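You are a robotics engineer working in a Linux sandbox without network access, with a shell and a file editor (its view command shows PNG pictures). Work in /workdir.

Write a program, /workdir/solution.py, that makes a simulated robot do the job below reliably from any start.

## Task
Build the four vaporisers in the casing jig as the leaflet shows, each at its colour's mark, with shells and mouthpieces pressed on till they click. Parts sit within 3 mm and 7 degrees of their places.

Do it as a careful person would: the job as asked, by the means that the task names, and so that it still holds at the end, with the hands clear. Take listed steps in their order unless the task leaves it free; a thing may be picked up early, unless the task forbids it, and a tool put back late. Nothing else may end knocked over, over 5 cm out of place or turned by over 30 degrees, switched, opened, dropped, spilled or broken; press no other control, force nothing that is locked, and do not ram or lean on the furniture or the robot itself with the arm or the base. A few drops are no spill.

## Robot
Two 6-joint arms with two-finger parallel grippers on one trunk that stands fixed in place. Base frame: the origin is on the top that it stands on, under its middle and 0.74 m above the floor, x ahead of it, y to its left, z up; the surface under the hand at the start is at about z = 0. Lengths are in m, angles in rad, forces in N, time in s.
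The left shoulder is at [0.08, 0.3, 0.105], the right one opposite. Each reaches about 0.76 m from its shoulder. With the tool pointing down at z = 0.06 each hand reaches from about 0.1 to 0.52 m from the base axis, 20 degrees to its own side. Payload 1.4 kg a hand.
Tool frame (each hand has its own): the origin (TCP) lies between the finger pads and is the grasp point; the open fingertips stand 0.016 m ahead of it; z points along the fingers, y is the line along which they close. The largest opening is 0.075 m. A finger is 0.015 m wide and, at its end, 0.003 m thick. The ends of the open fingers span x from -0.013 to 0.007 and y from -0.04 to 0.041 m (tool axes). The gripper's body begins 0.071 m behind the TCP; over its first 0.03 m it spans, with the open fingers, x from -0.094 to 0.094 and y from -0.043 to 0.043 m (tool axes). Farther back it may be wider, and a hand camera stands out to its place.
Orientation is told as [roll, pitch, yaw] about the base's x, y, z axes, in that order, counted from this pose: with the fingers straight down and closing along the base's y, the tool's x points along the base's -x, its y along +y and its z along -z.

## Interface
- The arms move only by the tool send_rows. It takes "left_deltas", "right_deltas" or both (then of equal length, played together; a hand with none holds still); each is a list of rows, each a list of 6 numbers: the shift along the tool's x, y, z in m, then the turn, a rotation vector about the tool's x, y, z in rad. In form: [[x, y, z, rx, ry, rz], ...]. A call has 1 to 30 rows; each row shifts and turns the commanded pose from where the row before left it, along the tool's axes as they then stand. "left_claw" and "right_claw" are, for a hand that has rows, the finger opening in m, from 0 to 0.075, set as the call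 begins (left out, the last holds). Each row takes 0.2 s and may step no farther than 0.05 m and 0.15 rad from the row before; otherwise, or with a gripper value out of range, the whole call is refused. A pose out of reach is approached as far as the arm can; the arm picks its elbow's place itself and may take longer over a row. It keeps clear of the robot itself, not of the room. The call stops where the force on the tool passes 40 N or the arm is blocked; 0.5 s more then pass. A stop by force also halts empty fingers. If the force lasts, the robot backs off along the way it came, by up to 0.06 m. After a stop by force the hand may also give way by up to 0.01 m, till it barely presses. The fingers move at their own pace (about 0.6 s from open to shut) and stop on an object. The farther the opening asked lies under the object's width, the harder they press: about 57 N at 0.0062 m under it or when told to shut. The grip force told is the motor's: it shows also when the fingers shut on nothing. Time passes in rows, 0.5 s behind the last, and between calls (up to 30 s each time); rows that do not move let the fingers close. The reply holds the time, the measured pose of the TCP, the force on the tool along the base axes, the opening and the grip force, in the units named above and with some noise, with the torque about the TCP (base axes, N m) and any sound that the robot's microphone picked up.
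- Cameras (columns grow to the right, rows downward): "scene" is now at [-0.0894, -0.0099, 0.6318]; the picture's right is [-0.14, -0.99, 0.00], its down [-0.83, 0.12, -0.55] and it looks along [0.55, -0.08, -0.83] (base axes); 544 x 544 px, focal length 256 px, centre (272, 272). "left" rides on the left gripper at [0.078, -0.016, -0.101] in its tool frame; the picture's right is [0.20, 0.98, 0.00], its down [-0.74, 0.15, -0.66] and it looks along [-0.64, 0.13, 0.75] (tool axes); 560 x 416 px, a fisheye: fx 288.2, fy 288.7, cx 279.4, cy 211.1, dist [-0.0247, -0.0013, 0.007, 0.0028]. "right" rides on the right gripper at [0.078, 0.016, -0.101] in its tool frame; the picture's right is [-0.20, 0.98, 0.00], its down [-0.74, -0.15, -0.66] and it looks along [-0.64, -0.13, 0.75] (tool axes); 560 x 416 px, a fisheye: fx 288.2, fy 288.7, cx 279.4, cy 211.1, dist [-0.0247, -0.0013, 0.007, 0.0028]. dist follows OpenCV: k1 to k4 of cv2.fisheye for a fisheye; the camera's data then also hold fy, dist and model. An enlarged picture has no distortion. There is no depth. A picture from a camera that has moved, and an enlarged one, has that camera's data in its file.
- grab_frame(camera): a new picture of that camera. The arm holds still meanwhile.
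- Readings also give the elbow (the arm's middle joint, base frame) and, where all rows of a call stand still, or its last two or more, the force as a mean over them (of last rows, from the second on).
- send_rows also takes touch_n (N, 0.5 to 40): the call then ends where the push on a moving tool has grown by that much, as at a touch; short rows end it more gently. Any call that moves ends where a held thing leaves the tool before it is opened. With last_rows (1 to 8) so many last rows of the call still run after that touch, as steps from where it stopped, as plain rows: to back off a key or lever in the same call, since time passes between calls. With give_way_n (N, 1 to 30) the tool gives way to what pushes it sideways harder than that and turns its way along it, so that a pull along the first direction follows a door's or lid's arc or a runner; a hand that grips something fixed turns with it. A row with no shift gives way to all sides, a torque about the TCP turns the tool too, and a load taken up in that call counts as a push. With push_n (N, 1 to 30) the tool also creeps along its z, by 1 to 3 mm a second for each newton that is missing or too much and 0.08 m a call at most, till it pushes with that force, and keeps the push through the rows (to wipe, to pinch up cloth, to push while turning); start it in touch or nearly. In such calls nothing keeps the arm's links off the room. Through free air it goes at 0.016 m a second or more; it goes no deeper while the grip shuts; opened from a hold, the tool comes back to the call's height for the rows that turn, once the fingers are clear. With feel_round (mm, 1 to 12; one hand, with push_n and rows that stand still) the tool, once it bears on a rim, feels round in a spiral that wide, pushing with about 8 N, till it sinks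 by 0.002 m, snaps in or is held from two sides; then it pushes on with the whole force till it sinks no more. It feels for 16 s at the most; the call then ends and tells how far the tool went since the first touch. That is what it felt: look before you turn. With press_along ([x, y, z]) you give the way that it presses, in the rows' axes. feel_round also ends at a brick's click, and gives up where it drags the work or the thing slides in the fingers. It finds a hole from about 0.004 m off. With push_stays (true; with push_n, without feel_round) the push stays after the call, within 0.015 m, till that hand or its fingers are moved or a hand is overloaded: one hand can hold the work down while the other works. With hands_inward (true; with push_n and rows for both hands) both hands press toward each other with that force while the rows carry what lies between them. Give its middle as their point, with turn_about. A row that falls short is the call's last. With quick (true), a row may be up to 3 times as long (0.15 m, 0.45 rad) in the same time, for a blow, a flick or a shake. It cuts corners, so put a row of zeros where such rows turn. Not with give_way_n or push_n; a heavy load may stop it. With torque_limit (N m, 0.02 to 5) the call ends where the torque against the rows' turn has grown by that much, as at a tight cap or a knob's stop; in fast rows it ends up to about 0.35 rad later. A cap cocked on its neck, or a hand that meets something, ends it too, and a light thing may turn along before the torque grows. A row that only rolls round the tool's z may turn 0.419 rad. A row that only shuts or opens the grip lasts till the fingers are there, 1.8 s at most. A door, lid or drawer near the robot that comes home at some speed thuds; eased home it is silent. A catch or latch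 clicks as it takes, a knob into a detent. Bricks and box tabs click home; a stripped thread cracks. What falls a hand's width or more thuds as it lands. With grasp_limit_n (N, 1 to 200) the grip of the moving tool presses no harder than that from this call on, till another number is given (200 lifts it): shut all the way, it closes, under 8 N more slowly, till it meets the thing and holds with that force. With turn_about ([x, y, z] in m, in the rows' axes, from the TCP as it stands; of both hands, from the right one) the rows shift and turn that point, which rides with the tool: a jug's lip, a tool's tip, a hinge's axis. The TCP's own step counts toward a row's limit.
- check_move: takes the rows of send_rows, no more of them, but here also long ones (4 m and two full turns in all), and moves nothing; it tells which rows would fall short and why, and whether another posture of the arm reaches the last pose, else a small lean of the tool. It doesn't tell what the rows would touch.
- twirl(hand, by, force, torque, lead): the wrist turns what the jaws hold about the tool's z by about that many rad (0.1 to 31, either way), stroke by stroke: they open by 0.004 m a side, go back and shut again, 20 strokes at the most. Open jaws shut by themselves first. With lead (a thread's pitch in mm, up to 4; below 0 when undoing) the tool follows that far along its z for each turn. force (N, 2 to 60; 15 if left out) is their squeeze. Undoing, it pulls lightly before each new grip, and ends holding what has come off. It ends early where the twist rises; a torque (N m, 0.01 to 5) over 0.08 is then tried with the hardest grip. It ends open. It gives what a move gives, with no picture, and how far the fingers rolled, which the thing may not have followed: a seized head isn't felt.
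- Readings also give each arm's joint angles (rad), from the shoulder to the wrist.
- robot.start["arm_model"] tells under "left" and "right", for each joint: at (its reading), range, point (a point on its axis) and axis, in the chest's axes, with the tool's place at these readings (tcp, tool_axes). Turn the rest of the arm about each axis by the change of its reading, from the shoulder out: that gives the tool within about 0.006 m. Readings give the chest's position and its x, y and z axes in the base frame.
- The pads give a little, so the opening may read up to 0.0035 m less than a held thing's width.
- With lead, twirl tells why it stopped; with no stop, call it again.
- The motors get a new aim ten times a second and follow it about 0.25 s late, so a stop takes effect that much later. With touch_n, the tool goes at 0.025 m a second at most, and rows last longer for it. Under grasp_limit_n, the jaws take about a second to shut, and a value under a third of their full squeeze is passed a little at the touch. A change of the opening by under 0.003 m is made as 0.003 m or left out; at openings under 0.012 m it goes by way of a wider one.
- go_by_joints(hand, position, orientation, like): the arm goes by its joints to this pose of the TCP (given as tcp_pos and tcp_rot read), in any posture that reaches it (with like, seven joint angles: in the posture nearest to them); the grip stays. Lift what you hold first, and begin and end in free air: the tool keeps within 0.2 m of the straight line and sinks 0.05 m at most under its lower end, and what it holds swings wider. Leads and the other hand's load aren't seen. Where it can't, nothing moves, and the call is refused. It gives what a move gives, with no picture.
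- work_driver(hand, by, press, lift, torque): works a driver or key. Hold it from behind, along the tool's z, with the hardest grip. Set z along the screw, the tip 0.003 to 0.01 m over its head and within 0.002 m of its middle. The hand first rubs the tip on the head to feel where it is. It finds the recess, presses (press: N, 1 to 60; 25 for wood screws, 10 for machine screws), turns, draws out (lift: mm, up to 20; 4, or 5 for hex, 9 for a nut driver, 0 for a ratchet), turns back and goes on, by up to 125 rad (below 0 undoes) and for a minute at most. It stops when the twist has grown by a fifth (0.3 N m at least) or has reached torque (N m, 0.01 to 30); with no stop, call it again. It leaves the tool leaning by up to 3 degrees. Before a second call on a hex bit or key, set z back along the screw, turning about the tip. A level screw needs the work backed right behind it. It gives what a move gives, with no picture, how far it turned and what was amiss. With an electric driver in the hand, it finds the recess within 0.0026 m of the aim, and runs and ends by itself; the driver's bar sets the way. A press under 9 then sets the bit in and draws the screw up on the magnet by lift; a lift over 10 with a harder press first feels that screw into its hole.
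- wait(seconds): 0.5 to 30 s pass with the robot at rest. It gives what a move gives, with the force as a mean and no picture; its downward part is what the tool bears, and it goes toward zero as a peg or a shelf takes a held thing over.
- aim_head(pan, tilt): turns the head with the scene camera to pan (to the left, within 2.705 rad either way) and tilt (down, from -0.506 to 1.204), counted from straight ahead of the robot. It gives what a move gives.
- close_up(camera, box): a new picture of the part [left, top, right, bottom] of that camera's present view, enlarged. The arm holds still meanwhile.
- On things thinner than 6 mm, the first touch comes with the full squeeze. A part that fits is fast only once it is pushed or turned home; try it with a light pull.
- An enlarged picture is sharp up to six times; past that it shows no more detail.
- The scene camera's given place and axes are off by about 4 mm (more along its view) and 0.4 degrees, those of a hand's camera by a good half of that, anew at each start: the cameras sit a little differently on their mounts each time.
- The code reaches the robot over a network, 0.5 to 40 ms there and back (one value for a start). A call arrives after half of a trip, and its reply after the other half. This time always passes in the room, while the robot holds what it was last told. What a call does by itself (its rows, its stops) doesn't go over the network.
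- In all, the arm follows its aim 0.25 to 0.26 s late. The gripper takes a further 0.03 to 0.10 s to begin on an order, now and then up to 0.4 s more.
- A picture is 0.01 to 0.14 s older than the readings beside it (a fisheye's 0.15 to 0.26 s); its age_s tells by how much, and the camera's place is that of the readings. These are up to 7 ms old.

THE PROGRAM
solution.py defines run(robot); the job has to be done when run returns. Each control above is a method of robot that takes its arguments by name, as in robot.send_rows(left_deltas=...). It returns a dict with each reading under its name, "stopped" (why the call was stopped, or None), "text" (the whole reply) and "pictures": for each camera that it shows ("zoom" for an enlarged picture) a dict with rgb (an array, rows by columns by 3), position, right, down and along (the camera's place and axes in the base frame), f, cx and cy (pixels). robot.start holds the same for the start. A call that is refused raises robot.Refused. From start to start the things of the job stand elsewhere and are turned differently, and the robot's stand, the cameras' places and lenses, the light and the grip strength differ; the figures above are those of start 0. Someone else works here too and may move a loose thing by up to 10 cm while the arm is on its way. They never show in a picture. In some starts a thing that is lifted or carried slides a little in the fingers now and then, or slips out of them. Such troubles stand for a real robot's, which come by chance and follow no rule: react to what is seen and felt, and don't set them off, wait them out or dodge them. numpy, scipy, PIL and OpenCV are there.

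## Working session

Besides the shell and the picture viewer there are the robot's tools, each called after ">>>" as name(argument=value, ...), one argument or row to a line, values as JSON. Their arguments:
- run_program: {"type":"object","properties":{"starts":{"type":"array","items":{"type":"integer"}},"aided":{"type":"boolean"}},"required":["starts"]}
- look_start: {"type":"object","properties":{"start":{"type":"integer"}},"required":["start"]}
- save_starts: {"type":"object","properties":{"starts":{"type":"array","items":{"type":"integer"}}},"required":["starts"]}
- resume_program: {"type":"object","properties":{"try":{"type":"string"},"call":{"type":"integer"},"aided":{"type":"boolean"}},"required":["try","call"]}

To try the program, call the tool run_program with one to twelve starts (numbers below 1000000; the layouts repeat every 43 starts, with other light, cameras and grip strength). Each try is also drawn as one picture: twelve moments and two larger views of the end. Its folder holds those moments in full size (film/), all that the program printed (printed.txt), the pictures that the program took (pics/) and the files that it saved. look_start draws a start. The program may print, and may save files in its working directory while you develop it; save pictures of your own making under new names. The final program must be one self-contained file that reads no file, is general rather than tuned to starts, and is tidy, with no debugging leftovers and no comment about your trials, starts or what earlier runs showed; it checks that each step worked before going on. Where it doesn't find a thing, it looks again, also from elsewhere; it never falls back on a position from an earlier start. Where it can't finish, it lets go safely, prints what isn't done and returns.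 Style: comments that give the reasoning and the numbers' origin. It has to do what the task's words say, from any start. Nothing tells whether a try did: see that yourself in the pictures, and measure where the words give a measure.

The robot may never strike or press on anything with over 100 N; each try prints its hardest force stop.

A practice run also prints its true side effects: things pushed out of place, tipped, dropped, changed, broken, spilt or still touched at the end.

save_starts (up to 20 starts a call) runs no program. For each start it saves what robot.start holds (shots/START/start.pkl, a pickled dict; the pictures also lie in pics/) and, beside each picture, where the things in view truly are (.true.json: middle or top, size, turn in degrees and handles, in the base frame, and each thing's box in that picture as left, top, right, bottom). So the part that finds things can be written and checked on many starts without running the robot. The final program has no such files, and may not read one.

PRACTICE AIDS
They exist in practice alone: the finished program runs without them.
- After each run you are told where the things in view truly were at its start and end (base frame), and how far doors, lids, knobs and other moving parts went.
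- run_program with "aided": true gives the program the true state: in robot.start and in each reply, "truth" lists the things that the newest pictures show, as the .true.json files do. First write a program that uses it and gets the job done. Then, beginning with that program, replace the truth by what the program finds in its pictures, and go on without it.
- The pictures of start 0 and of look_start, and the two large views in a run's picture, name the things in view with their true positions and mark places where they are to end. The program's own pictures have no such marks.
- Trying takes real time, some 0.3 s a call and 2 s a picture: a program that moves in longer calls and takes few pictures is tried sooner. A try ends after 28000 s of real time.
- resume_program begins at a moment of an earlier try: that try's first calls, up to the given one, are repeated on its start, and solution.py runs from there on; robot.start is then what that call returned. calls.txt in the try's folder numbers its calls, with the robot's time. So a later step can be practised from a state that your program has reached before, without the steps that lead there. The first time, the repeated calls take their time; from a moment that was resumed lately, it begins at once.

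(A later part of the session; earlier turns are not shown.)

```bash
cd /workdir; cat src/d_view.py
```

```text
from b_shape import *  # DEV


# ---------------------------------------------------------------------------
# Pictures, and the fit of a shape's pose to the edges in one.
# ---------------------------------------------------------------------------
BENCH_RGB = np.array([0.66, 1.0, 0.85])  # the green mat, in the light that makes white white


def white_balance(rgb, otherwise=np.full(3, 1 / 120)):
    """Gains that bring the mat in this picture to BENCH_RGB; each camera has its own cast."""
    x = rgb.reshape(-1, 3).astype(float)
    r, g, b = x.T
    mat = (g > 1.2 * r) & (g > 1.02 * b) & (b > 1.05 * r) & (g > 40)
    return BENCH_RGB / np.median(x[mat], 0) if mat.mean() > 0.03 else otherwise


def paints_of(colour):
    """How much each balanced colour looks like each paint, from 0 to 1.

    Ratios of the channels hardly change in shade. As (log R/G, log B/G) the mat lies at
    (-0.4, -0.15), red at (1.1, -0.1), yellow at (0.2, -1.3), blue at (-0.55, 0.6), purple
    at (0.45, 0.85) and greys at 0; the ramps lie about halfway between.
    """
    logs = np.log(np.maximum(colour, 0) + np.float32(0.04))
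    a, b = logs[..., 0] - logs[..., 1], logs[..., 2] - logs[..., 1]
    light = logs.max(-1)
    red = ramp(a - np.abs(b), 0.15, 0.45)
    yellow = ramp(-b - np.maximum(a, 0), 0.3, 0.6)
    blue = np.minimum(ramp(b - 0.3 * a, 0.22, 0.5), ramp(-a, 0.0, 0.2))
    purple = np.minimum(np.minimum(ramp(b, 0.18, 0.42), ramp(a, -0.1, 0.1)), ramp(b - 0.5 * a, 0, 0.2))
    rest = np.maximum(1 - red - yellow - blue - purple, 0)
    bench = rest * ramp(-a, 0.16, 0.32) * ramp(light, -1.3, -0.95)
    grey = rest - bench
    return np.stack([bench, red, yellow, blue, purple, grey * ramp(light, -0.75, -0.4),
                     grey * ramp(-light, 0.1, 0.45), grey, light], -1)


def camera_pose(picture):
    u, _, v = np.linalg.svd(np.array([picture[k] for k in ("right", "down", "along")], float).T)
    return pose(u @ v, picture["position"])


class View:
    """A picture with its camera. `C` is the best guess of the camera's true pose."""

    def __init__(self, picture, gains, C=None):
        self.image = picture["rgb"].astype(np.float32) * gains.astype(np.float32)
        self.size = np.array(self.image.shape[1::-1])
        self.f = np.array([picture["f"], picture.get("fy", picture["f"])])
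        self.centre = np.array([picture["cx"], picture["cy"]]) - 0.5  # pixels count from their corner
        self.dist = picture.get("dist")
        self.C = camera_pose(picture) if C is None else C
        self.maps = {}
        self.made_of = picture, gains  # DEV

    def project(self, P):
        """Pixels of points given in the camera's frame."""
        P = np.asarray(P)
        if self.dist is None:
            return P[..., :2] / np.maximum(P[..., 2:], 1e-3) * self.f + self.centre
        r = np.linalg.norm(P[..., :2], axis=-1, keepdims=True) + 1e-12
        t = np.arctan2(r, P[..., 2:])
        t = t * np.polyval([*self.dist[::-1], 1], np.minimum(t, 1.2) ** 2)
        return P[..., :2] * t / r * self.f + self.centre

    def pixels(self, P):
        return self.project(apply(inv(self.C), P))

    def rays(self, uv):
        xy = (np.asarray(uv, float) - self.centre) / self.f
        if self.dist is not None:
            r = np.linalg.norm(xy, axis=-1, keepdims=True) + 1e-12
            t = r
            for _ in range(3):
                t = r / np.polyval([*self.dist[::-1], 1], np.minimum(t, 1.2) ** 2)
            xy = xy * np.tan(np.minimum(t, 1.5)) / r
        return unit(np.concatenate([xy, np.ones_like(xy[..., :1])], -1))

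    def on_plane(self, uv, z):
        d = self.rays(uv) @ self.C[:3, :3].T
        return self.C[:3, 3] + d * (z - self.C[2, 3]) / d[..., 2:]

    def inside(self, uv, margin=0):
        return ((uv >= margin) & (uv <= self.size - 1 - margin)).all(-1)

    def sample(self, uv):
        return cv2.remap(self.image, uv.astype(np.float32), None, cv2.INTER_LINEAR,
                         borderMode=cv2.BORDER_REPLICATE)

    def paint_map(self, step):
        """Paints of the picture shrunk `step` times."""
        if step not in self.maps:
            small = cv2.resize(self.image, None, fx=1 / step, fy=1 / step, interpolation=cv2.INTER_AREA)
            self.maps[step] = paints_of(small if step > 1 else cv2.GaussianBlur(small, (0, 0), 0.7))
        return self.maps[step]


class Outline:
    """The edge points of a shape at pose T (camera frame) that the picture should show.

    Two rays, just either side of each point, tell which paints meet there, and whether
    one of the `others` (shape, pose) hides it. `key` is the paint whose map should step
    down along the normal where `sign` is 1, up where it is -1. With `plain`, any change of
    colour counts too, though less, and edges that no paint tells (`sign` 0) are taken in.
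    """

    def __init__(self, view, shape, T, others=(), most=260, plain=False):
        eye = inv(T)[:3, 3]
        sight = unit(eye - shape.points)
        f1, f2 = (shape.n1 * sight).sum(1), (shape.n2 * sight).sum(1)
        chosen = np.flatnonzero(shape.exact & ((f1 * f2 < 0) | ((f1 > 0) & (f2 > 0) & shape.crease)))
        P = apply(T, shape.points[chosen])
        chosen = chosen[view.inside(view.project(P), 4) & (P[:, 2] > 0.02)]
        if len(chosen) > 2 * most:
            chosen = chosen[np.linspace(0, len(chosen) - 1, 2 * most).astype(int)]
        P = apply(T, shape.points[chosen])
        uv, depth = view.project(P), np.linalg.norm(P, axis=1)
        run = unit(view.project(P + 1e-4 * shape.tangents[chosen] @ T[:3, :3].T) - uv)
        normal = run[:, ::-1] * (1, -1)
        aside = np.maximum(1.5, 0.35 * MM * view.f[0] / depth)[:, None] * normal
        rays = view.rays(np.vstack([uv - aside, uv + aside]))
        own, piece = shape.hit(T, rays)
        paint = np.where(np.isinf(own), BENCH, shape.paints[piece])
        met, depths = own.copy(), np.tile(depth, 2)
        for other, pose_ in others:
            centre = apply(pose_, other.centre)
            near = np.flatnonzero(np.linalg.norm(np.cross(rays, centre), axis=1) < other.radius)
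            if len(near):
                t, piece = other.hit(pose_, rays[near])
                closer = t < met[near]
                met[near[closer]], paint[near[closer]] = t[closer], other.paints[piece[closer]]
        in_front = (met < depths - 4 * MM).reshape(2, -1)
        hidden = in_front.all(0) | (in_front & (met < own).reshape(2, -1)).any(0)
        mine = np.isfinite(own).reshape(2, -1)
        before, after = paint.reshape(2, -1)
        # The more telling paint is the key: a colour before the mat; black is told by lightness.
        rank = np.array([2, 3, 3, 3, 3, 1, 0, 0])
        first = rank[before] + 0.5 * mine[0] >= rank[after] + 0.5 * mine[1]
        key, sign = np.where(first, before, after), np.where(first, 1, -1)
        grey = rank[key] < 3
        key[grey & ((before == BLACK) | (after == BLACK))] = LIGHT
        sign[(before == after) | (grey & ((before == MIXED) | (after == MIXED)))] = 0
        keep = np.flatnonzero(~hidden & mine.any(0) & ((sign != 0) | plain))
        self.points, self.uv, self.normal = shape.points[chosen[keep]], uv[keep], normal[keep]
        self.key, self.sign = key[keep], sign[keep]
        self.view, self.plain = view, plain

    def __len__(self):
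        return len(self.points)

    def move(self, T):
        self.uv = self.view.project(apply(T, self.points))

    def search(self, reach):
        """Offset (px) along each normal to the best edge within reach, and its strength."""
        w = 2 if reach < 5 else int(2 + reach / 5)
        s = np.arange(-reach - w - 1, reach + w + 2)
        line = self.uv[:, None] + s[None, :, None] * self.normal[:, None]
        side = self.normal[:, None, ::-1] * (1, -1)
        colour = sum(self.view.sample(line + k * side) for k in (-1, 0, 1)) / 3
        n = np.arange(len(self))
        levels = np.dstack([paints_of(colour)[n, :, self.key], np.log(np.maximum(colour, 0) + 0.15)])
        total = np.cumsum(np.pad(levels, ((0, 0), (1, 0), (0, 0))), 1)
        at = np.arange(w + 1, len(s) - w - 1)
        steps = (total[:, at] - total[:, at - w] - total[:, at + w + 1] + total[:, at + 1]) / w
        step = np.tanh(1.2 * steps[..., 0] * (self.sign * np.where(self.key == LIGHT, 1.6, 1))[:, None])
        if self.plain:
            step = np.maximum(step, 0) + 0.5 * np.tanh(4 * np.abs(steps[..., 1:]).max(2))
        step *= self.view.inside(line[:, at], 1)
        best = (step * np.exp(-0.5 * (s[at] / (reach + 1.0)) ** 2)).argmax(1)
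        strength, i = step[n, best], at[best]
        # The paint maps are not linear in a blurred edge; its true place is where the
        # colour itself changes fastest.
        window = colour[n[:, None], i[:, None] + np.arange(-3, 4)]
        change = np.diff(window, axis=1) @ unit(window[:, -1] - window[:, 0])[..., None]
        weight = np.maximum(change[..., 0] - 0.4 * change.max(1), 0) + 1e-9
        return s[i] + weight @ np.arange(-2.5, 3) / weight.sum(1), strength

    def slide(self, reach, spread_px=None):
        """The shift of the whole outline (px) that suits the paint maps best, and how well."""
        step = int(np.clip(round(reach / 16), 1, 6))
        maps = self.view.paint_map(step)
        use = np.flatnonzero(self.sign)[::max(1, len(self) // 120)]
        k = np.arange(-(reach // step), reach // step + 1, dtype=np.int32)
        du, dv = (g.ravel() for g in np.meshgrid(k, k))
        score = 0
        for way in (-1, 1):
            u, v = np.round((self.uv[use] + 0.5) / step - 0.5 + way * 1.6 * self.normal[use]).astype(np.int32).T
            values = maps[np.clip(v[:, None] + dv, 0, maps.shape[0] - 1),
                          np.clip(u[:, None] + du, 0, maps.shape[1] - 1), self.key[use, None]]
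            score = score - way * self.sign[use, None] * values
        score = np.clip(score, -1, 1).mean(0)
        best = (score - 0.05 * (du * du + dv * dv) * (step / reach) ** 2).argmax()
        return np.array([du[best], dv[best]]) * step, score[best]


class Fit:
    """Pose T of a shape in the camera's frame, from a guess with covariance `prior`.

    `support` is the share of its outline that is found on an edge and `sharpness` the share found
    to within 0.3 mm; `info` is what the picture alone tells about the pose (inverse covariance),
    `count` the number of points in view, `evidence` how many more of them fit than would by chance.
    """

    def __init__(self, view, shape, guess, prior, others=(), slack=3 * MM, start=None, fine=True):
        self.args = view, shape, guess, prior, others, slack  # DEV
        self.T = guess.copy() if start is None else start.copy()
        self.support, self.sharpness, self.evidence, self.count = 0.0, 0.0, 0.0, 0
        self.info, most = np.zeros((6, 6)), 260 if fine else 120
        middle = apply(self.T, shape.centre)
        depth = norm(middle) if shape.radius < 0.06 else max(0.6 * norm(middle), 0.1)
        scale = view.f[0] / depth
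        reach = int(np.clip(slack * scale, 3, 100))
        if reach > 14:
            outline = Outline(view, shape, self.T, others, most)
            if len(outline) < 12:
                return
            duv = outline.slide(reach)[0]
            uv = outline.uv.mean(0)
            distance = np.linalg.norm(apply(self.T, outline.points), axis=1).mean()
            self.T[:3, 3] += (view.rays(uv + duv) - view.rays(uv)) * distance
            reach = int(np.clip(reach / 3, 10, 20))
        # Light and shade make an outline look some 0.2 mm larger or smaller all round, which
        # passes for a shift along the line of sight. That share is taken out again at the end.
        swell = np.r_[middle * 0.2 * MM / shape.radius, 0, 0, 0]
        belief = np.linalg.inv(prior + np.outer(swell, swell))
        reaches = [reach] * 2 + [r for r in (12, 8, 5) if r < reach] + [3] * (2 + fine)
        for k, reach in enumerate(reaches):
            plain = fine and k >= 2 and reach <= max(5, MM * scale)  # else any edge nearby would do
            if k % 2 == 0 or k == len(reaches) - 1 or plain > outline.plain:
                outline = Outline(view, shape, self.T, others, most, plain)
            if len(outline) < 12:
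                if plain or not fine:
                    return
                continue
            outline.move(self.T)
            offset, strength = outline.search(reach)
            target = outline.uv + offset[:, None] * outline.normal
            found = ramp(strength, 0.18, 0.45)
            for width in (0.6, 0.35, 0.25):
                P = apply(self.T, outline.points)
                uv = view.project(P)
                slope = np.stack([((view.project(P + 1e-5 * e) - uv) * outline.normal).sum(1)
                                  for e in np.eye(3)], 1) / 1e-5
                J = np.hstack([slope, np.cross(P - self.T[:3, 3], slope)])
                miss = ((target - uv) * outline.normal).sum(1)
                soft = max(reach * width, 0.2 * MM * scale)
                weight = found / (1 + (miss / soft) ** 2) ** 2
                # Neighbouring points share their errors: count them as 40 independent ones,
                # each off by the blur (0.35 px) and the model's own error (0.1 mm).
                weight *= min(1, 40 / len(miss)) / (0.35 ** 2 + (0.1 * MM * scale) ** 2 + 0.1 * (reach - 3))
                info, pull = (J.T * weight) @ J, (J.T * weight) @ miss
                self.T = nudge(self.T, np.linalg.solve(info + belief, pull + belief @ gap(self.T, guess)))
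        self.T = nudge(self.T, -swell * (swell @ belief @ gap(guess, self.T)))
        self.info = info - np.outer(info @ swell, info @ swell) / (1 + swell @ info @ swell)
        self.count = len(outline)
        share = np.where(outline.sign == 0, 0.15, 1)  # a crease shows only in some lights
        self.support = float(np.average(found * (np.abs(miss) < max(1.5, 0.45 * MM * scale)), weights=share))
        self.sharpness = float(np.average(found * np.exp(-(miss / max(0.8, 0.3 * MM * scale)) ** 2), weights=share))
        self.evidence = (self.sharpness - 0.2) * share.sum()
        self.outline, self.miss, self.found = outline, miss, found  # DEV


def best_fit(view, shape, guess, prior, others=(), slack=3 * MM, start=None):
    """A wide search can end on a neighbouring edge; then one that keeps nearer does better."""
    fit = Fit(view, shape, guess, prior, others, slack, start)
    for narrow in (2.2 * MM, 1 * MM):
        if fit.support < 0.85 and narrow < slack:
            fit = max(fit, Fit(view, shape, guess, prior, others, narrow, start), key=lambda f: f.evidence)
    return fit
```

```bash
cd /workdir; cat src/e_find.py
```

```text
from c_parts import *  # DEV
from d_view import *  # DEV


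def find_jig(view):
    """The jig's pose from a picture of the bench, or None."""
    cell = 3 * MM
    x, y = np.meshgrid(np.arange(0.1, 0.5, cell), np.arange(-0.55, 0.55, cell), indexing="ij")
    uv = view.pixels(np.stack([x, y, np.full_like(x, 6 * MM)], -1))
    flat = paints_of(view.sample(uv)) * view.inside(uv)[..., None]
    best = (0, None)
    for yaw in np.arange(-120, -59, 3) * DEG:
        score = 0
        for k, colour in enumerate(COLOURS):
            for paint, across, size in ((colour, -30, (3, 9)), (BLACK, 16, (2, 12)), (BLACK, -16, (2, 12))):
                d = rz(yaw) @ [(k - 1.5) * 62 * MM, across * MM, 0] / cell
                mean = cv2.blur(flat[..., paint], size[::-1])
                moved = cv2.warpAffine(mean, np.float32([[1, 0, -d[1]], [0, 1, -d[0]]]), mean.shape[::-1])
                score = score + moved * (1 if paint == colour else 0.25)
        at = np.unravel_index(score.argmax(), score.shape)
        best = max(best, (score[at], (x[at], y[at], yaw)), key=lambda b: b[0])
    if best[0] < 2.2:
        return None
    x, y, yaw = best[1]
    return pose(rz(yaw), (x, y, 0))


def locate(view, shape, guess, prior, others=(), slack=3 * MM, fine=True):
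    """A Fit with poses and covariance in the world's frame; its result is in `world`."""
    back = inv(view.C)
    R = turn6(back[:3, :3])
    task = view, shape, back @ guess, R @ prior @ R.T, [(o.shape, back @ o.T) for o in others], slack
    fit = best_fit(*task) if fine else Fit(*task, fine=False)
    fit.world = view.C @ fit.T
    return fit


def in_sight(lens, C, P, things):
    """Which points a camera at pose C has in its picture, with none of the things before them."""
    back = inv(C)
    P = apply(back, P)
    rays, depth = unit(P), np.linalg.norm(P, axis=1)
    seen = lens.inside(lens.project(P), 4) & (P[:, 2] > 0.03)
    for thing in things:
        near = np.flatnonzero(seen & (np.linalg.norm(np.cross(rays, apply(back, thing.middle)), axis=1) < thing.shape.radius))
        if len(near):
            seen[near] = thing.shape.hit(back @ thing.T, rays[near])[0] > depth[near] - 2 * MM
    return seen


def facing(view, core, fit, others):
    """How well a fit has the core's battery on the right side. Turned by half, a core has much the
    same outline, but its blue is then wrong over 0.2 to 0.45 of the battery's area."""
    back, battery = inv(view.C), Shape([p for p in core.shape.pieces if p.paint == BLUE])
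    P = apply(fit.T, battery.corners)
    uv = view.project(P)
    margin = 0.25 * np.ptp(uv, axis=0).max()
    grid = np.stack(np.meshgrid(*np.linspace(uv.min(0) - margin, uv.max(0) + margin, 50).T), -1)
    rays, free = view.rays(grid.reshape(-1, 2)), view.inside(grid).ravel()
    depth, piece = core.shape.hit(fit.T, rays)
    drawn = np.isfinite(depth) & (core.shape.paints[piece] == BLUE)
    for other in others:
        behind = np.inf if BLUE in other.shape.paints else norm(P.mean(0))
        free &= other.shape.hit(back @ other.T, rays)[0] >= np.minimum(depth, behind)
    wrong = np.abs(paints_of(view.sample(grid))[..., BLUE].ravel() - drawn)[free].sum()
    return 0.5 * fit.sharpness - wrong / max(np.isfinite(battery.hit(fit.T, rays)[0]).sum(), 1)


def shows_through(view, shape, fit, behind, others):
    """The share of a thing's edges that are seen although the fitted shape should hide them."""
    back = inv(view.C)
    lines = Outline(view, behind.shape, back @ behind.T, [(t.shape, back @ t.T) for t in others if t is not behind], 900)
    if len(lines) == 0:
        return 0.0
    hidden = np.all([np.isfinite(shape.hit(fit.T, view.rays(lines.uv + k * lines.normal))[0]) for k in (-6, 6)], axis=0)
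    return (lines.search(2)[1][hidden] > 0.35).sum() / max(hidden.sum(), 10)


def draw(canvas, view, shape, T, step, corner=(0, 0), label=None):
    """Paints a shape at world pose T into a picture shrunk `step` times, far pieces first."""
    M = inv(view.C) @ T
    eye = inv(M)[:3, 3]
    for piece in sorted(shape.pieces, key=lambda p: -(abs(eye[2] - np.clip(eye[2], *p.span))
                                                      + 0.01 * norm(eye - p.middle))):
        P = apply(M, piece.corners)
        if P[:, 2].min() > 0.01:
            uv = (view.project(P) + 0.5) / step - 0.5 - corner
            hull = cv2.convexHull(np.clip(uv * 16, -1e6, 1e6).astype(np.int32))
            cv2.fillConvexPoly(canvas, hull, int(piece.paint if label is None else label), cv2.LINE_8, 4)


def resting(shape, R, xy, floor=0.0):
    """The pose with turn R that has its middle over xy and its lowest corner on the floor."""
    return pose(R, (*(xy - (R @ shape.centre)[:2]), floor - (shape.corners @ R[2]).min()))


class Search:
    """Looks for parts in a view, by what they would add to a drawing of the things known.

    Each patch of paint that the drawing lacks is compared with every way a missing part
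    can lie. The best few are fitted to the edges, and the one that explains most is kept.
    `flat` things lie under parts; `screens` may hide them; `zone` tells where parts can be.
    With `askew`, parts may also lean on something, as they do after a fall.
    """

    def __init__(self, view, flat, screens, zone, distance, askew=False):
        self.view, self.flat, self.screens, self.zone, self.askew = view, list(flat), list(screens), zone, askew
        self.step = max(1, round(1.3 * MM * view.f[0] / distance))
        self.paints = view.paint_map(self.step)
        self.parts = []

    def floor(self, P):
        """What a part at P most likely stands on: the jig's plate or the bench."""
        x, y, _ = apply(inv(self.flat[0].T), P)
        return PLATE * MM * (JIG.low[0] < x < JIG.high[0] and JIG.low[1] < y < JIG.high[1])

    def gains(self):
        """For each paint, what a pixel gains by being drawn in it instead of as it is."""
        view, size = self.view, self.paints.shape[:2]
        labels, front, blind = (np.zeros(size, np.uint8) for _ in range(3))
        for thing in self.flat + sorted(self.parts, key=lambda t: -norm(t.middle - view.C[:3, 3])):
            draw(labels, view, thing.shape, thing.T, self.step)
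        for things, canvas in ((self.parts, front), (self.screens, blind)):
            for thing in things:
                draw(canvas, view, thing.shape, thing.T, self.step, label=1)
        now = np.take_along_axis(self.paints, labels[..., None], 2)
        gain = self.paints[..., :LIGHT] - now
        # Where a known part is drawn, a new one may as well lie behind it.
        gain[front > 0] = np.maximum(gain[front > 0], -0.15)
        gain[blind > 0] = np.minimum(gain[blind > 0], 0) * 0.3
        return gain

    def patches(self, gain, paint):
        """Box, area and place of each unexplained patch of a paint."""
        mask = cv2.morphologyEx((gain[..., paint] > 0.5).astype(np.uint8), cv2.MORPH_OPEN, np.ones((3, 3)))
        _, _, stats, centres = cv2.connectedComponentsWithStats(mask)
        for (x, y, w, h, area), centre in zip(stats[1:], centres[1:]):
            P = self.view.on_plane((centre + 0.5) * self.step - 0.5, 15 * MM)
            pixel = norm(P - self.view.C[:3, 3]) * self.step / self.view.f[0]
            if 50 < area * (pixel / MM) ** 2 < 9000 and self.zone(P):
                yield (x, y, w, h), area, P

    def template(self, shape, T):
        """A small drawing of the shape, and where its corner lies."""
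        uv = (self.view.pixels(apply(T, shape.corners)) + 0.5) / self.step - 0.5
        corner = np.floor(uv.min(0)).astype(int) - 3
        size = np.minimum(np.ceil(uv.max(0)).astype(int) + 4 - corner, 400)
        canvas = np.zeros(size[::-1], np.uint8)
        draw(canvas, self.view, shape, T, self.step, corner)
        return canvas, corner

    @staticmethod
    def window(gain, corner, size):
        out = np.zeros((size[1], size[0], gain.shape[2]), np.float32)
        low, high = np.maximum(corner, 0), np.minimum(corner + size, gain.shape[1::-1])
        if (high > low).all():
            (a, b), (c, d) = low - corner, high - corner
            out[b:d, a:c] = gain[low[1]:high[1], low[0]:high[0]]
        return out

    def scores(self, gain, part, canvas, low, size):
        """The gain of a drawing at each place in a window, less the same paint just outside it."""
        area = self.window(gain, low, size)
        rim = cv2.dilate((canvas > 0).astype(np.uint8), np.ones((5, 5))) > (canvas > 0)
        layers = [(np.maximum(area[..., part.paint], 0), -0.6 * rim)]
        layers += [(area[..., p], canvas == p) for p in set(part.shape.paints)]
        return sum(cv2.matchTemplate(np.ascontiguousarray(a), b.astype(np.float32), cv2.TM_CCORR) for a, b in layers)

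    def guesses(self, gain, part, box, area):
        """The best place and heading for each way the part can lie on a patch."""
        view, shape = self.view, part.shape
        centre = (np.array(box[:2]) + np.array(box[2:]) / 2) * self.step
        leans = [rx(0)] + [turn(a * DEG) for turn in (rx, ry) for a in (22, -22) if self.askew and part.kind is not CORE]
        for lean, (rest, usual) in itertools.product(leans, part.kind.rests):
            rest = lean @ rest
            half = part.kind.symmetric and abs(rest[2, 2]) > 0.99
            height = resting(shape, rest, np.zeros(2))[2, 3] + (rest @ shape.centre)[2]
            floor = self.floor(view.on_plane(centre, height))
            height += floor
            xy = view.on_plane(centre, height)[:2]
            found = []
            for yaw in np.arange(0, 180 if half else 360, 15) * DEG:
                T = resting(shape, rz(yaw) @ rest, xy, floor)
                canvas, corner = self.template(shape, T)
                if (canvas == part.paint).sum() > 5 * area:
                    continue
                v, u = np.nonzero(canvas == part.paint)
                if len(u) == 0:
                    continue
                # Slide it so that its main paint covers the patch, or any piece of a larger one.
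                play = np.abs(np.array(box[2:]) - (np.ptp(u), np.ptp(v))) // 2 + 4
                low = np.array(box[:2]) + np.array(box[2:]) // 2 - ((u.min() + u.max()) // 2, (v.min() + v.max()) // 2) - play
                scores = self.scores(gain, part, canvas, low, 2 * play + canvas.shape[::-1])
                _, score, _, at = cv2.minMaxLoc(scores)
                moved = view.on_plane(centre + (low + at - corner) * self.step, height)[:2]
                found.append((score * (0.9 + 0.1 * usual), yaw, usual, resting(shape, rz(yaw) @ rest, moved, floor)))
            found.sort(key=lambda f: -f[0])
            other = [f for f in found if abs(wrap(f[1] - found[0][1], np.pi if half else 2 * np.pi)) > 50 * DEG]
            for score, _, usual, T in found[:1] + other[:1]:
                yield score, part, usual, T

    def shading(self, shape, T, canvas, corner):
        """Correlation of the picture's lightness with the rule that tops are light and hollows dark."""
        v, u = np.nonzero(canvas)
        uv = np.stack([u, v], 1) + corner
        uv = uv[((uv >= 0) & (uv < self.paints.shape[1::-1])).all(1)][::max(1, len(uv) // 400)]
        rays = self.view.rays((uv + 0.5) * self.step - 0.5)
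        M = inv(self.view.C) @ T
        depth, piece = shape.hit(M, rays)
        use = np.isfinite(depth) & (shape.paints[piece] == shape.paints[0])
        if use.sum() < 20:
            return 0.0
        P = apply(inv(M), rays[use] * depth[use, None])
        normals = np.stack([shape.distance(P + 1e-5 * e) - shape.distance(P - 1e-5 * e) for e in np.eye(3)], 1)
        model = np.where([shape.pieces[i].dark for i in piece[use]], -0.6, unit(normals) @ T[2, :3])
        light = self.paints[uv[use, 1], uv[use, 0], LIGHT]
        model, light = model - model.mean(), light - light.mean()
        return float(model @ light / np.sqrt((model @ model + 0.02 * len(P)) * (light @ light + 0.005 * len(P))))

    def judge(self, gain, part, usual, T):
        """Fits a guess to the edges. Returns how likely it is beside other readings, how well it
        suits the picture (about 3.4 for a part in plain view, under 2.5 for a false one), and its pose."""
        near = [t for t in self.flat + self.parts + self.screens
                if t in self.screens or norm(t.middle - T[:3, 3]) < t.shape.radius + 0.15]
        loose = 10 if self.askew else 7 if part.kind is CORE and T[2, 2] < 0.9 else 0.7
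        prior = spread([4, 4, loose * 0.6], [loose, loose, 10])
        if self.askew:  # it may lie on top of something, and so be nearer than it was thought
            sight = np.r_[unit(T[:3, 3] - self.view.C[:3, 3]) * 8 * MM, 0, 0, 0]
            prior += np.outer(sight, sight)
        fit = locate(self.view, part.shape, T, prior, near, 4 * MM, fine=False)
        canvas, corner = self.template(part.shape, fit.world)
        size = np.array(canvas.shape[::-1])
        score = float(self.scores(gain, part, canvas, corner, size)[0, 0])
        if score < 0.2 * max((canvas > 0).sum(), 10) or not self.zone(apply(fit.world, part.shape.centre)):
            return -np.inf, 0.0, T
        lowest = apply(fit.world, part.shape.corners)[:, 2].min()
        if lowest < 0:  # it only seems smaller than it is
            sight = fit.world[:3, 3] - self.view.C[:3, 3]
            fit.world = shift(*sight * -lowest / min(sight[2], -0.05)) @ fit.world
        match = np.take_along_axis(self.window(self.paints, corner, size), canvas[..., None], 2)[canvas > 0].mean()
        back = inv(self.view.C)
        lines = Outline(self.view, part.shape, fit.T, [(t.shape, back @ t.T) for t in near], 150, plain=True)
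        creases = lines.search(1)[1][lines.sign == 0] if len(lines) else []
        suits = (match + fit.support + (np.mean(creases) if len(creases) > 8 else 0.4)
                 + self.shading(part.shape, fit.world, canvas, corner))
        self.last = np.round([match, fit.support, np.mean(creases) if len(creases) > 8 else 0.4, suits], 2)  # DEV
        area = score * (self.step * norm(fit.T[:3, 3]) / self.view.f[0] / MM) ** 2
        return np.log(area) + suits + 0.5 * fit.sharpness + 0.7 * usual, suits, fit.world

    def run(self, missing, known=()):
        """Gives each missing part that is seen its pose; returns those parts."""
        self.parts, missing, readings, found = list(known), list(missing), {}, []
        while missing:
            gain, options = self.gains(), []
            for paint in {part.paint for part in missing}:
                kinds = {p.kind: p for p in missing if p.paint == paint}
                for box, area, _ in self.patches(gain, paint):
                    key = (paint, *box, area)
                    if key not in readings:
                        guesses = sorted((g for p in kinds.values() for g in self.guesses(gain, p, box, area)),
                                         key=lambda g: -g[0])
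                        readings[key] = [(*self.judge(gain, *g[1:]), g[1].kind) for g in guesses[:8]
                                         if g[0] > max(0.62 * guesses[0][0], 0.2 * area)]
                    options += [(likely, T, kinds[kind], key) for likely, suits, T, kind in readings[key]
                                if kind in kinds and suits > 2.45]
            if not options:
                break
            _, T, part, key = max(options, key=lambda option: option[0])
            loose = self.askew or (part.kind is CORE and T[2, 2] < 0.9)
            part.T, part.doubt = T, spread([2.5, 2.5, 3], 4) if loose else spread([2.5, 2.5, 0.7], [1, 1, 5])
            readings[key] = []
            missing.remove(part)
            self.parts.append(part)
            found.append(part)
            # Readings of other patches that this part has just explained are void.
            for key, old in list(readings.items()):
                if any(norm(apply(r[2], r[3].centre) - part.middle) < 0.06 for r in old):
                    del readings[key]
        return found
```

```bash
cd /workdir; cat src/f_arm.py
```

```text
from e_find import *  # DEV

# ---------------------------------------------------------------------------
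# The arms. Links and ranges are those of robot.start["arm_model"]; all six joints
# stand at zero with the arm straight up, and functions take stacks of postures.
# ---------------------------------------------------------------------------
AXES = (2, 1, 1, 1, 0, 2)
LINKS = np.array([(0, 0, 0), (20, 0, 0), (0, 0, 264), (-60, 0, 245), (0, 0, 73.9), (0, 0, 0)]) * MM
FLANGE = shift(44 * MM, 0, 166.4 * MM)
KINK = np.arctan2(60, 245)  # the elbow's angle when the arm is stretched
# Each range is cut short of its stop, and the elbow's of the stretched arm.
LOWEST = np.array([-2.5, -1.45, KINK + 0.25, -1.5, -1.42, -2.0])
HIGHEST = np.array([2.5, 1.95, 2.98, 1.5, 1.42, 2.0])
PARKED = np.array([0, -0.45, 1.3, 0.9, 0, 0])  # folded high over its own foot
# Rough weights (link, place along it in m, kg): only the way they bend the joints counts.
WEIGHTS = ((1, 0.13, 1.2), (2, 0.13, 1.0), (3, 0.05, 0.45), (4, 0.0, 0.4), (5, 0.07, 0.7))
REACH = np.array([0.4, 0.45, 0.35, 0.26, 0.24, 0.13])  # about how far a radian of each joint moves the hand
WIDE = 75 * MM
EMPTY = 3 * MM  # the thinnest thing held, a squeezed seal, keeps the jaws 6 mm apart


class Trouble(Exception):
    """A step went wrong in a way that a new look at the bench may mend."""


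def link_frames(foot, Q):
    """The pose of each link and, last, of the tool."""
    frames, T = [], foot
    for j, axis in enumerate(AXES):
        a, b = (axis + 1) % 3, (axis + 2) % 3
        M = np.zeros(Q.shape[:-1] + (4, 4)) + shift(*LINKS[j])
        M[..., a, a] = M[..., b, b] = np.cos(Q[..., j])
        M[..., b, a] = np.sin(Q[..., j])
        M[..., a, b] = -M[..., b, a]
        T = T @ M
        frames.append(T)
    return frames + [T @ FLANGE]


def joints_for(foot, T):
    """The joint angles that put the tool at T; NaN where it is too far."""
    T = inv(foot) @ T
    R = T[..., :3, :3]
    wrist = T[..., :3, 3] - R @ FLANGE[:3, 3]
    swing = np.arctan2(wrist[..., 1], wrist[..., 0])
    c, s = np.cos(swing)[..., None], np.sin(swing)[..., None]
    outward, across = c * R[..., 0, :] + s * R[..., 1, :], c * R[..., 1, :] - s * R[..., 0, :]
    pitch = (np.arctan2(outward[..., 2], R[..., 2, 2]) + 1) % (2 * np.pi) - 1
    x = np.hypot(wrist[..., 0], wrist[..., 1]) - LINKS[1, 0] - LINKS[4, 2] * np.sin(pitch)
    z = wrist[..., 2] - LINKS[4, 2] * np.cos(pitch)
    upper, fore = LINKS[2, 2], norm(LINKS[3])
    cosine = (x * x + z * z - upper ** 2 - fore ** 2) / (2 * upper * fore)
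    bend = np.arccos(np.where(np.abs(cosine) <= 1, cosine, np.nan))
    shoulder = np.arctan2(x, z) - np.arctan2(fore * np.sin(bend), upper + fore * np.cos(bend))
    return np.stack([swing, shoulder, bend + KINK, pitch - shoulder - bend - KINK,
                     -np.arcsin(np.clip(across[..., 2], -1, 1)), np.arctan2(across[..., 0], across[..., 1])], -1)


def gravity_torques(Q):
    """What the arm's weight puts on the four middle joints (N m)."""
    frames = link_frames(np.eye(4), Q)
    torques = np.zeros(Q.shape[:-1] + (4,))
    for link, along, mass in WEIGHTS:
        for j in range(1, min(link, 4) + 1):
            lever = frames[link][..., :3, 3] + along * frames[link][..., :3, 2] - frames[j][..., :3, 3]
            axis = frames[j][..., :3, AXES[j]]
            torques[..., j - 1] += 9.81 * mass * (lever[..., 0] * axis[..., 1] - lever[..., 1] * axis[..., 0])
    return torques


def levers(frames, P):
    """For each joint, the torque that a unit of force at point P puts on it, as a row."""
    return np.stack([np.cross(F[..., :3, axis], P - F[..., :3, 3]) for F, axis in zip(frames, AXES)], -2)


def between(A, B, step, turn=0.1):
    """Poses on the straight way from A to B, without A."""
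    d = gap(A, B)
    n = max(1, int(np.ceil(max(norm(d[:3]) / step, norm(d[3:]) / turn))))
    return [nudge(A, d * k / n) for k in range(1, n + 1)]


class Arm:
    """One arm, with what its camera has taught about where its readings are wrong.

    `errors` holds the nudge of the foot (6), the joints' offsets (6), the give of the four
    middle joints under the arm's weight (4) and the nudge of the camera on its mount (6);
    `doubt` is their covariance. Postures and poses are true ones unless called readings.
    """

    # The offsets give the 2 to 6 degrees that the hand is said to be off; most of it is in the wrist.
    DOUBT = np.diag(np.r_[np.array([6, 6, 3]) * MM, np.array([0.4, 0.4, 0.6, 1, 1, 1.2, 3, 3, 3]) * DEG,
                          np.array([0.04, 0.04, 0.2, 0.5]) * DEG, [2.5 * MM] * 3, [0.3 * DEG] * 3] ** 2)
    GIVE = np.array([0.05, 0.05, 0.35, 0.9]) * DEG  # per N m, seen as the camera's sag over many postures
    # N m per rad: from the force read against the command's lead, with the fingers on the bench.
    STIFFNESS = np.array([300, 260, 300, 13, 13, 10])
    REST = spread(0.7, 0.2)  # what this model leaves unexplained

    def __init__(self, robot, hand):
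        self.robot, self.hand, self.reply = robot, hand, robot.start
        self.side = 1 if hand == "left" else -1
        self.errors, self.doubt = np.r_[np.zeros(12), self.GIVE, np.zeros(6)], self.DOUBT.copy()
        self.read_foot = shift(0.06, 0.3 * self.side, 0.105)
        picture = robot.start["pictures"][hand]
        self.gains = white_balance(picture["rgb"])
        self.lens = View(picture, self.gains)
        self.told_mount = inv(self.reading) @ self.lens.C
        self.aim = self.reading  # the commanded pose, by dead reckoning
        self.free_lead = np.zeros(6)
        self.opening = WIDE
        self.held = None  # the part in the fingers
        self.gripped = self.in_hand = None  # its pose in the tool's frame, as it was gripped and as it was seen
        self.seen_well = 0.0  # how sharply it was seen so
        self.sounds, self.calibrated = [], False
        self.barred = np.zeros((0, 6))  # postures that the robot would not take

    def read(self, name):
        return self.reply[f"{self.hand}_{name}"]

    @property
    def reading(self):
        roll, pitch, yaw = self.read("tcp_rot")
        return pose(rz(yaw) @ ry(pitch) @ rx(roll) @ DOWN, self.read("tcp_pos"))

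    @property
    def force(self):
        return np.array(self.reply.get(f"{self.hand}_mean force", self.read("ft_force")))

    @property
    def foot(self):
        return nudge(self.read_foot, self.errors[:6])

    @property
    def mount(self):
        return nudge(self.told_mount, self.errors[16:])

    @property
    def posture(self):
        Q = joints_for(self.read_foot, self.reading)
        return Q + self.bend(Q, self.errors)

    @property
    def tool(self):
        return link_frames(self.foot, self.posture)[-1]

    @property
    def load(self):
        """The shape of the held part. The pads give by 1.3 mm under the full grip of about 52 N."""
        if self.held.kind is SEAL:
            width = self.read("gripper_width") + (0.4 + 0.017 * self.read("grasp_force")) * MM
            return squeezed_seal(int(np.abs(self.gripped[1, :2]).argmax()), round(width, 4))
        return self.held.shape

    @property
    def carried(self):
        """The pose of the held part."""
        return self.tool @ self.in_hand

    @staticmethod
    def bend(Q, errors):
        """True joint angles less their readings."""
        bend = np.zeros(Q.shape) + errors[6:12]
        bend[..., 1:5] += errors[12:16] * gravity_torques(Q)
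        return bend

    def camera(self, errors=None, Q=None):
        """The camera's pose, at the present or other joint readings."""
        errors = self.errors if errors is None else errors
        Q = joints_for(self.read_foot, self.reading) if Q is None else Q
        tool = link_frames(nudge(self.read_foot, errors[:6]), Q + self.bend(Q, errors))[-1]
        return tool @ nudge(self.told_mount, errors[16:])

    def as_read(self, Q):
        return Q - self.bend(Q - self.bend(Q, self.errors), self.errors)

    def from_barred(self, Q):
        """How far postures are from the nearest barred one, counted as at the hand."""
        return np.linalg.norm((Q[..., None, :] - self.barred) * REACH, axis=-1).min(-1, initial=1.0)

    def strain(self, Q):
        """0 for an easy posture, 1 or more at the ends of the joints' ranges, inf beyond them.
        With elbow and wrist folded tight, the robot often finds the arm too near its own body."""
        folded = ramp(Q[..., 2] + Q[..., 3], 3.35, 3.8) + 4 * ramp(-self.from_barred(Q), -0.15, -0.05)
        Q = Q - self.errors[6:12]
        spare = np.minimum(Q - LOWEST, HIGHEST - Q).min(-1)
        return np.where(spare > 0, ramp(-spare, -0.25, 0) ** 2 + folded, np.inf)

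    # -- Moving ---------------------------------------------------------------

    def send(self, poses, opening=None, retreat=True, **options):
        """Commands the poses one per row; returns why the arm stopped short, or None."""
        if opening is not None:
            self.opening = float(np.clip(opening, 0, WIDE))
            options[f"{self.hand}_claw"] = self.opening
        origin = self.aim
        for first in range(0, len(poses), 30):
            start, chunk = self.aim, poses[first:first + 30]
            steps = [inv(A) @ B for A, B in zip([start, *chunk], chunk)]
            rows = [[float(x) for x in (*D[:3, 3], *rotvec(D[:3, :3]))] for D in steps]
            self.reply = self.robot.send_rows(**{f"{self.hand}_deltas": rows}, **options)
            self.aim, text = chunk[-1], self.reply["text"]
            self.sounds += [word for word in ("snap", "click", "thud") if word in text]
            dev.reply(self)  # DEV
            short = re.search(r"out of reach.*?row (\d+)", text)
            why = self.reply["stopped"] or (short and "out of reach")
            if why and "row's line" in text:
                way = gap(start, self.aim)
                share = (self.reading - start)[:3, 3] @ way[:3] / (way[:3] @ way[:3] + 1e-12)
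                self.aim = nudge(start, way * min(share, 1))
            elif why or "push_n" in options:
                self.aim = self.reading
            if self.held and ("left the tool" in text or self.read("gripper_width") < EMPTY):
                part, self.held = self.held, None
                part.lose(apply(self.tool @ self.in_hand, part.shape.centre))
                raise Trouble(f"the {part.name} slipped out of the {self.hand} hand")
            if short and retreat:  # that posture is barred, and two rows back there is room to go round it
                row = first + int(short[1]) - 1
                Q = joints_for(self.read_foot, np.array([poses[row], self.reading]))
                Q = Q[np.isnan(Q[0]).any() * 1]
                self.barred = np.vstack([self.barred, Q + self.bend(Q, self.errors)])
                way = [self.aim, *[origin, *poses][max(row - 1, 0):row + 1][::-1]]
                self.send([T for A, B in zip(way, way[1:]) for T in between(A, B, 0.03)], retreat=False)
            if why:
                return why
        return None

    def stay(self, rows=1, opening=None, **options):
        return self.send([self.aim] * rows, opening, **options)

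    def follow(self, path, opening=None):
        """Goes through true postures, one per row."""
        lag = gap(self.aim, self.reading)
        if norm(lag[:3]) > 4 * MM or norm(lag[3:]) > 1.5 * DEG:  # more than friction explains
            self.aim = self.reading
        poses = [self.aim]
        for T in link_frames(self.read_foot, self.as_read(np.array(path)))[-1]:
            poses += between(poses[-1], T, 0.049, 0.148)
        why = self.send(poses[1:] + poses[-1:], opening)
        if why:
            raise Trouble(f"the {self.hand} arm stopped on its way: {why}")

    def reading_for(self, T):
        Q = joints_for(self.foot, T)
        if np.isnan(Q).any():
            raise Trouble(f"the {self.hand} arm is too short")
        return link_frames(self.read_foot, self.as_read(Q))[-1]

    def line(self, *stops, start=None, step=12 * MM, opening=None, rest=0, **options):
        """Goes straight from stop to stop. The command keeps its present lead over the tool, which
        counts as being at `start` if that is given: so it does not pull at what guides it."""
        poses, start = [self.aim], self.reading if start is None else self.reading_for(start)
        for T in stops:
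            poses += between(poses[-1], nudge(self.aim, gap(start, self.reading_for(T))), step)
        return self.send(poses[1:] + poses[-1:] * rest, opening, **options)

    def bear(self, point, newtons):
        """Presses down harder on a point by so much, without pushing it sideways.

        Each joint is a spring, so its command has to lead by its torque over its stiffness.
        """
        Q = joints_for(self.read_foot, self.reading)
        torques = -newtons * levers(link_frames(self.foot, self.posture), point)[:, 2]
        lead = gap(self.reading, link_frames(self.read_foot, Q + torques / self.STIFFNESS)[-1])
        poses = between(self.aim, nudge(self.aim, lead), 2 * MM)
        return self.send(poses + poses[-1:])

    def ease(self):
        """Takes the push off: the command goes back to the lead that it had in free air."""
        return self.send(between(self.aim, nudge(self.reading, self.free_lead), 4 * MM))

    def sink(self, T, depths, limit=3.5):
        """From pose T, goes down to each depth in turn till it meets something; True if it has.

        The arm gives by about 4 N for each mm, so short steps keep the touch gentle. The robot's
        own stop at a touch is fooled by the joints' friction, and shifts the hand sideways.
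        """
        for above, depth in zip([0, *depths], depths):
            guard = dict(touch_n=12) if depth - above > 4 * MM else {}
            why = self.line(shift(z=-depth) @ T, start=shift(z=-above) @ T, step=5 * MM if guard else 1.3 * MM, **guard)
            dev.say("      sink %.1f" % (depth / MM), dev.six(gap(T, self.tool)), self.force)  # DEV
            if why or self.force[2] > limit:
                return True
        return False

    def settle(self, T, near=0.5 * MM, tries=3):
        """Friction leaves each move off by about 0.5 mm, at random: tries again till it is near."""
        for _ in range(tries):
            off = gap(self.tool, T) * [1, 1, 0.6, 1, 1, 1]
            if norm(off[:3]) < near and norm(off[3:]) < 0.7 * DEG:
                break
            self.line(T)
        self.free_lead = gap(self.reading, self.aim)

    # -- Looking --------------------------------------------------------------

    def look(self, points=None, margin=0.0):
        """A picture that holds the points with a margin, enlarged if they allow it."""
        C, side = self.camera(), np.inf
        if points is not None:
            P = apply(inv(C), points)
            uv = self.lens.project(P)
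            side = max(np.ptp(uv, axis=0).max() + 2 * margin * self.lens.f[0] / norm(P.mean(0)), 100)
        if side > self.lens.size.min():
            picture = self.robot.grab_frame(camera=self.hand)["pictures"][self.hand]
        else:
            low = np.clip((uv.min(0) + uv.max(0) - side) / 2, 0, self.lens.size - side)
            box = [float(x) for x in (*low, *(low + side))]
            picture = self.robot.close_up(camera=self.hand, box=box)["pictures"]["zoom"]
        self.gains = white_balance(picture["rgb"], self.gains)
        return View(picture, self.gains, C)

    def screens(self):
        """The fingers and what they hold, as things that hide others from the camera."""
        things = [Thing("fingers", fingers_shape(round(self.read("gripper_width"), 4)), self.tool)]
        return things + ([Thing("load", self.load, self.carried)] if self.held else [])

    def slopes(self, seen):
        """How a pose in the camera's frame, seen(errors), changes with each of the errors."""
        now = seen(self.errors)
        return np.stack([gap(now, seen(self.errors + 1e-5 * e)) for e in np.eye(len(self.errors))], 1) / 1e-5

    def learn(self, slopes, prior, guess, fit):
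        """A Kalman step on the errors, from a fit that began at guess +- prior."""
        lever = self.doubt @ slopes.T
        self.errors = self.errors + lever @ np.linalg.solve(prior, gap(guess, fit.T))
        self.doubt = self.doubt - lever @ np.linalg.solve(np.eye(6) + fit.info @ prior, fit.info) @ lever.T
        self.doubt = (self.doubt + self.doubt.T) / 2
        self.doubt[:16, :16] += 5e-4 * self.DOUBT[:16, :16]  # never grow too sure of a rough model

    def learn_mount(self):
        """Finds the camera's place on the hand from the fingers' outline; True if that worked."""
        fingers = self.screens()[0]
        view = self.look(apply(fingers.T, np.vstack([p.corners for p in fingers.shape.pieces[1::3]])), 22 * MM)
        slopes = self.slopes(lambda errors: inv(nudge(self.told_mount, errors[16:])))
        guess, prior = inv(self.mount), slopes @ self.doubt @ slopes.T + spread(0.2, 0.1)
        slack = 1.5 * MM + 3 * np.sqrt(prior[0, 0])
        fit = Fit(view, fingers.shape, guess, prior, slack=slack)
        dev.fit(view, fit, "fingers")  # DEV
        if fit.support > 0.6:
            self.learn(slopes, prior, guess, fit)
        return fit.support > 0.6

    def find(self, view, shape, T, doubt, others, trust=0.65):
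        """Fits a thing that is believed at T +- doubt, and learns from it if the fit is good.

        The result's `world` is where this arm has to go to meet the thing, its own errors
        included, and `doubt` the covariance of that.
        """
        Q = joints_for(self.read_foot, self.reading)
        slopes = self.slopes(lambda errors: inv(self.camera(errors, Q)) @ T)
        back = inv(self.camera())
        R = turn6(back[:3, :3])
        guess, prior = back @ T, slopes @ self.doubt @ slopes.T + self.REST + R @ doubt @ R.T
        slack = 1.5 * MM + 2.5 * np.sqrt(prior[0, 0] + prior[1, 1])
        others = [(o.shape, back @ o.T) for o in list(others) + self.screens()]
        fit = best_fit(view, shape, guess, prior, others, slack)
        off = gap(guess, fit.T)
        fit.surprise = float(np.sqrt(off @ np.linalg.solve(prior, off)))
        if fit.support > trust and fit.count > 40 and fit.surprise < 5:
            self.learn(slopes, prior, guess, fit)
        view.C = self.camera()
        fit.world = view.C @ fit.T
        fit.doubt = R.T @ np.linalg.inv(fit.info + np.linalg.inv(prior)) @ R
        return fit
```

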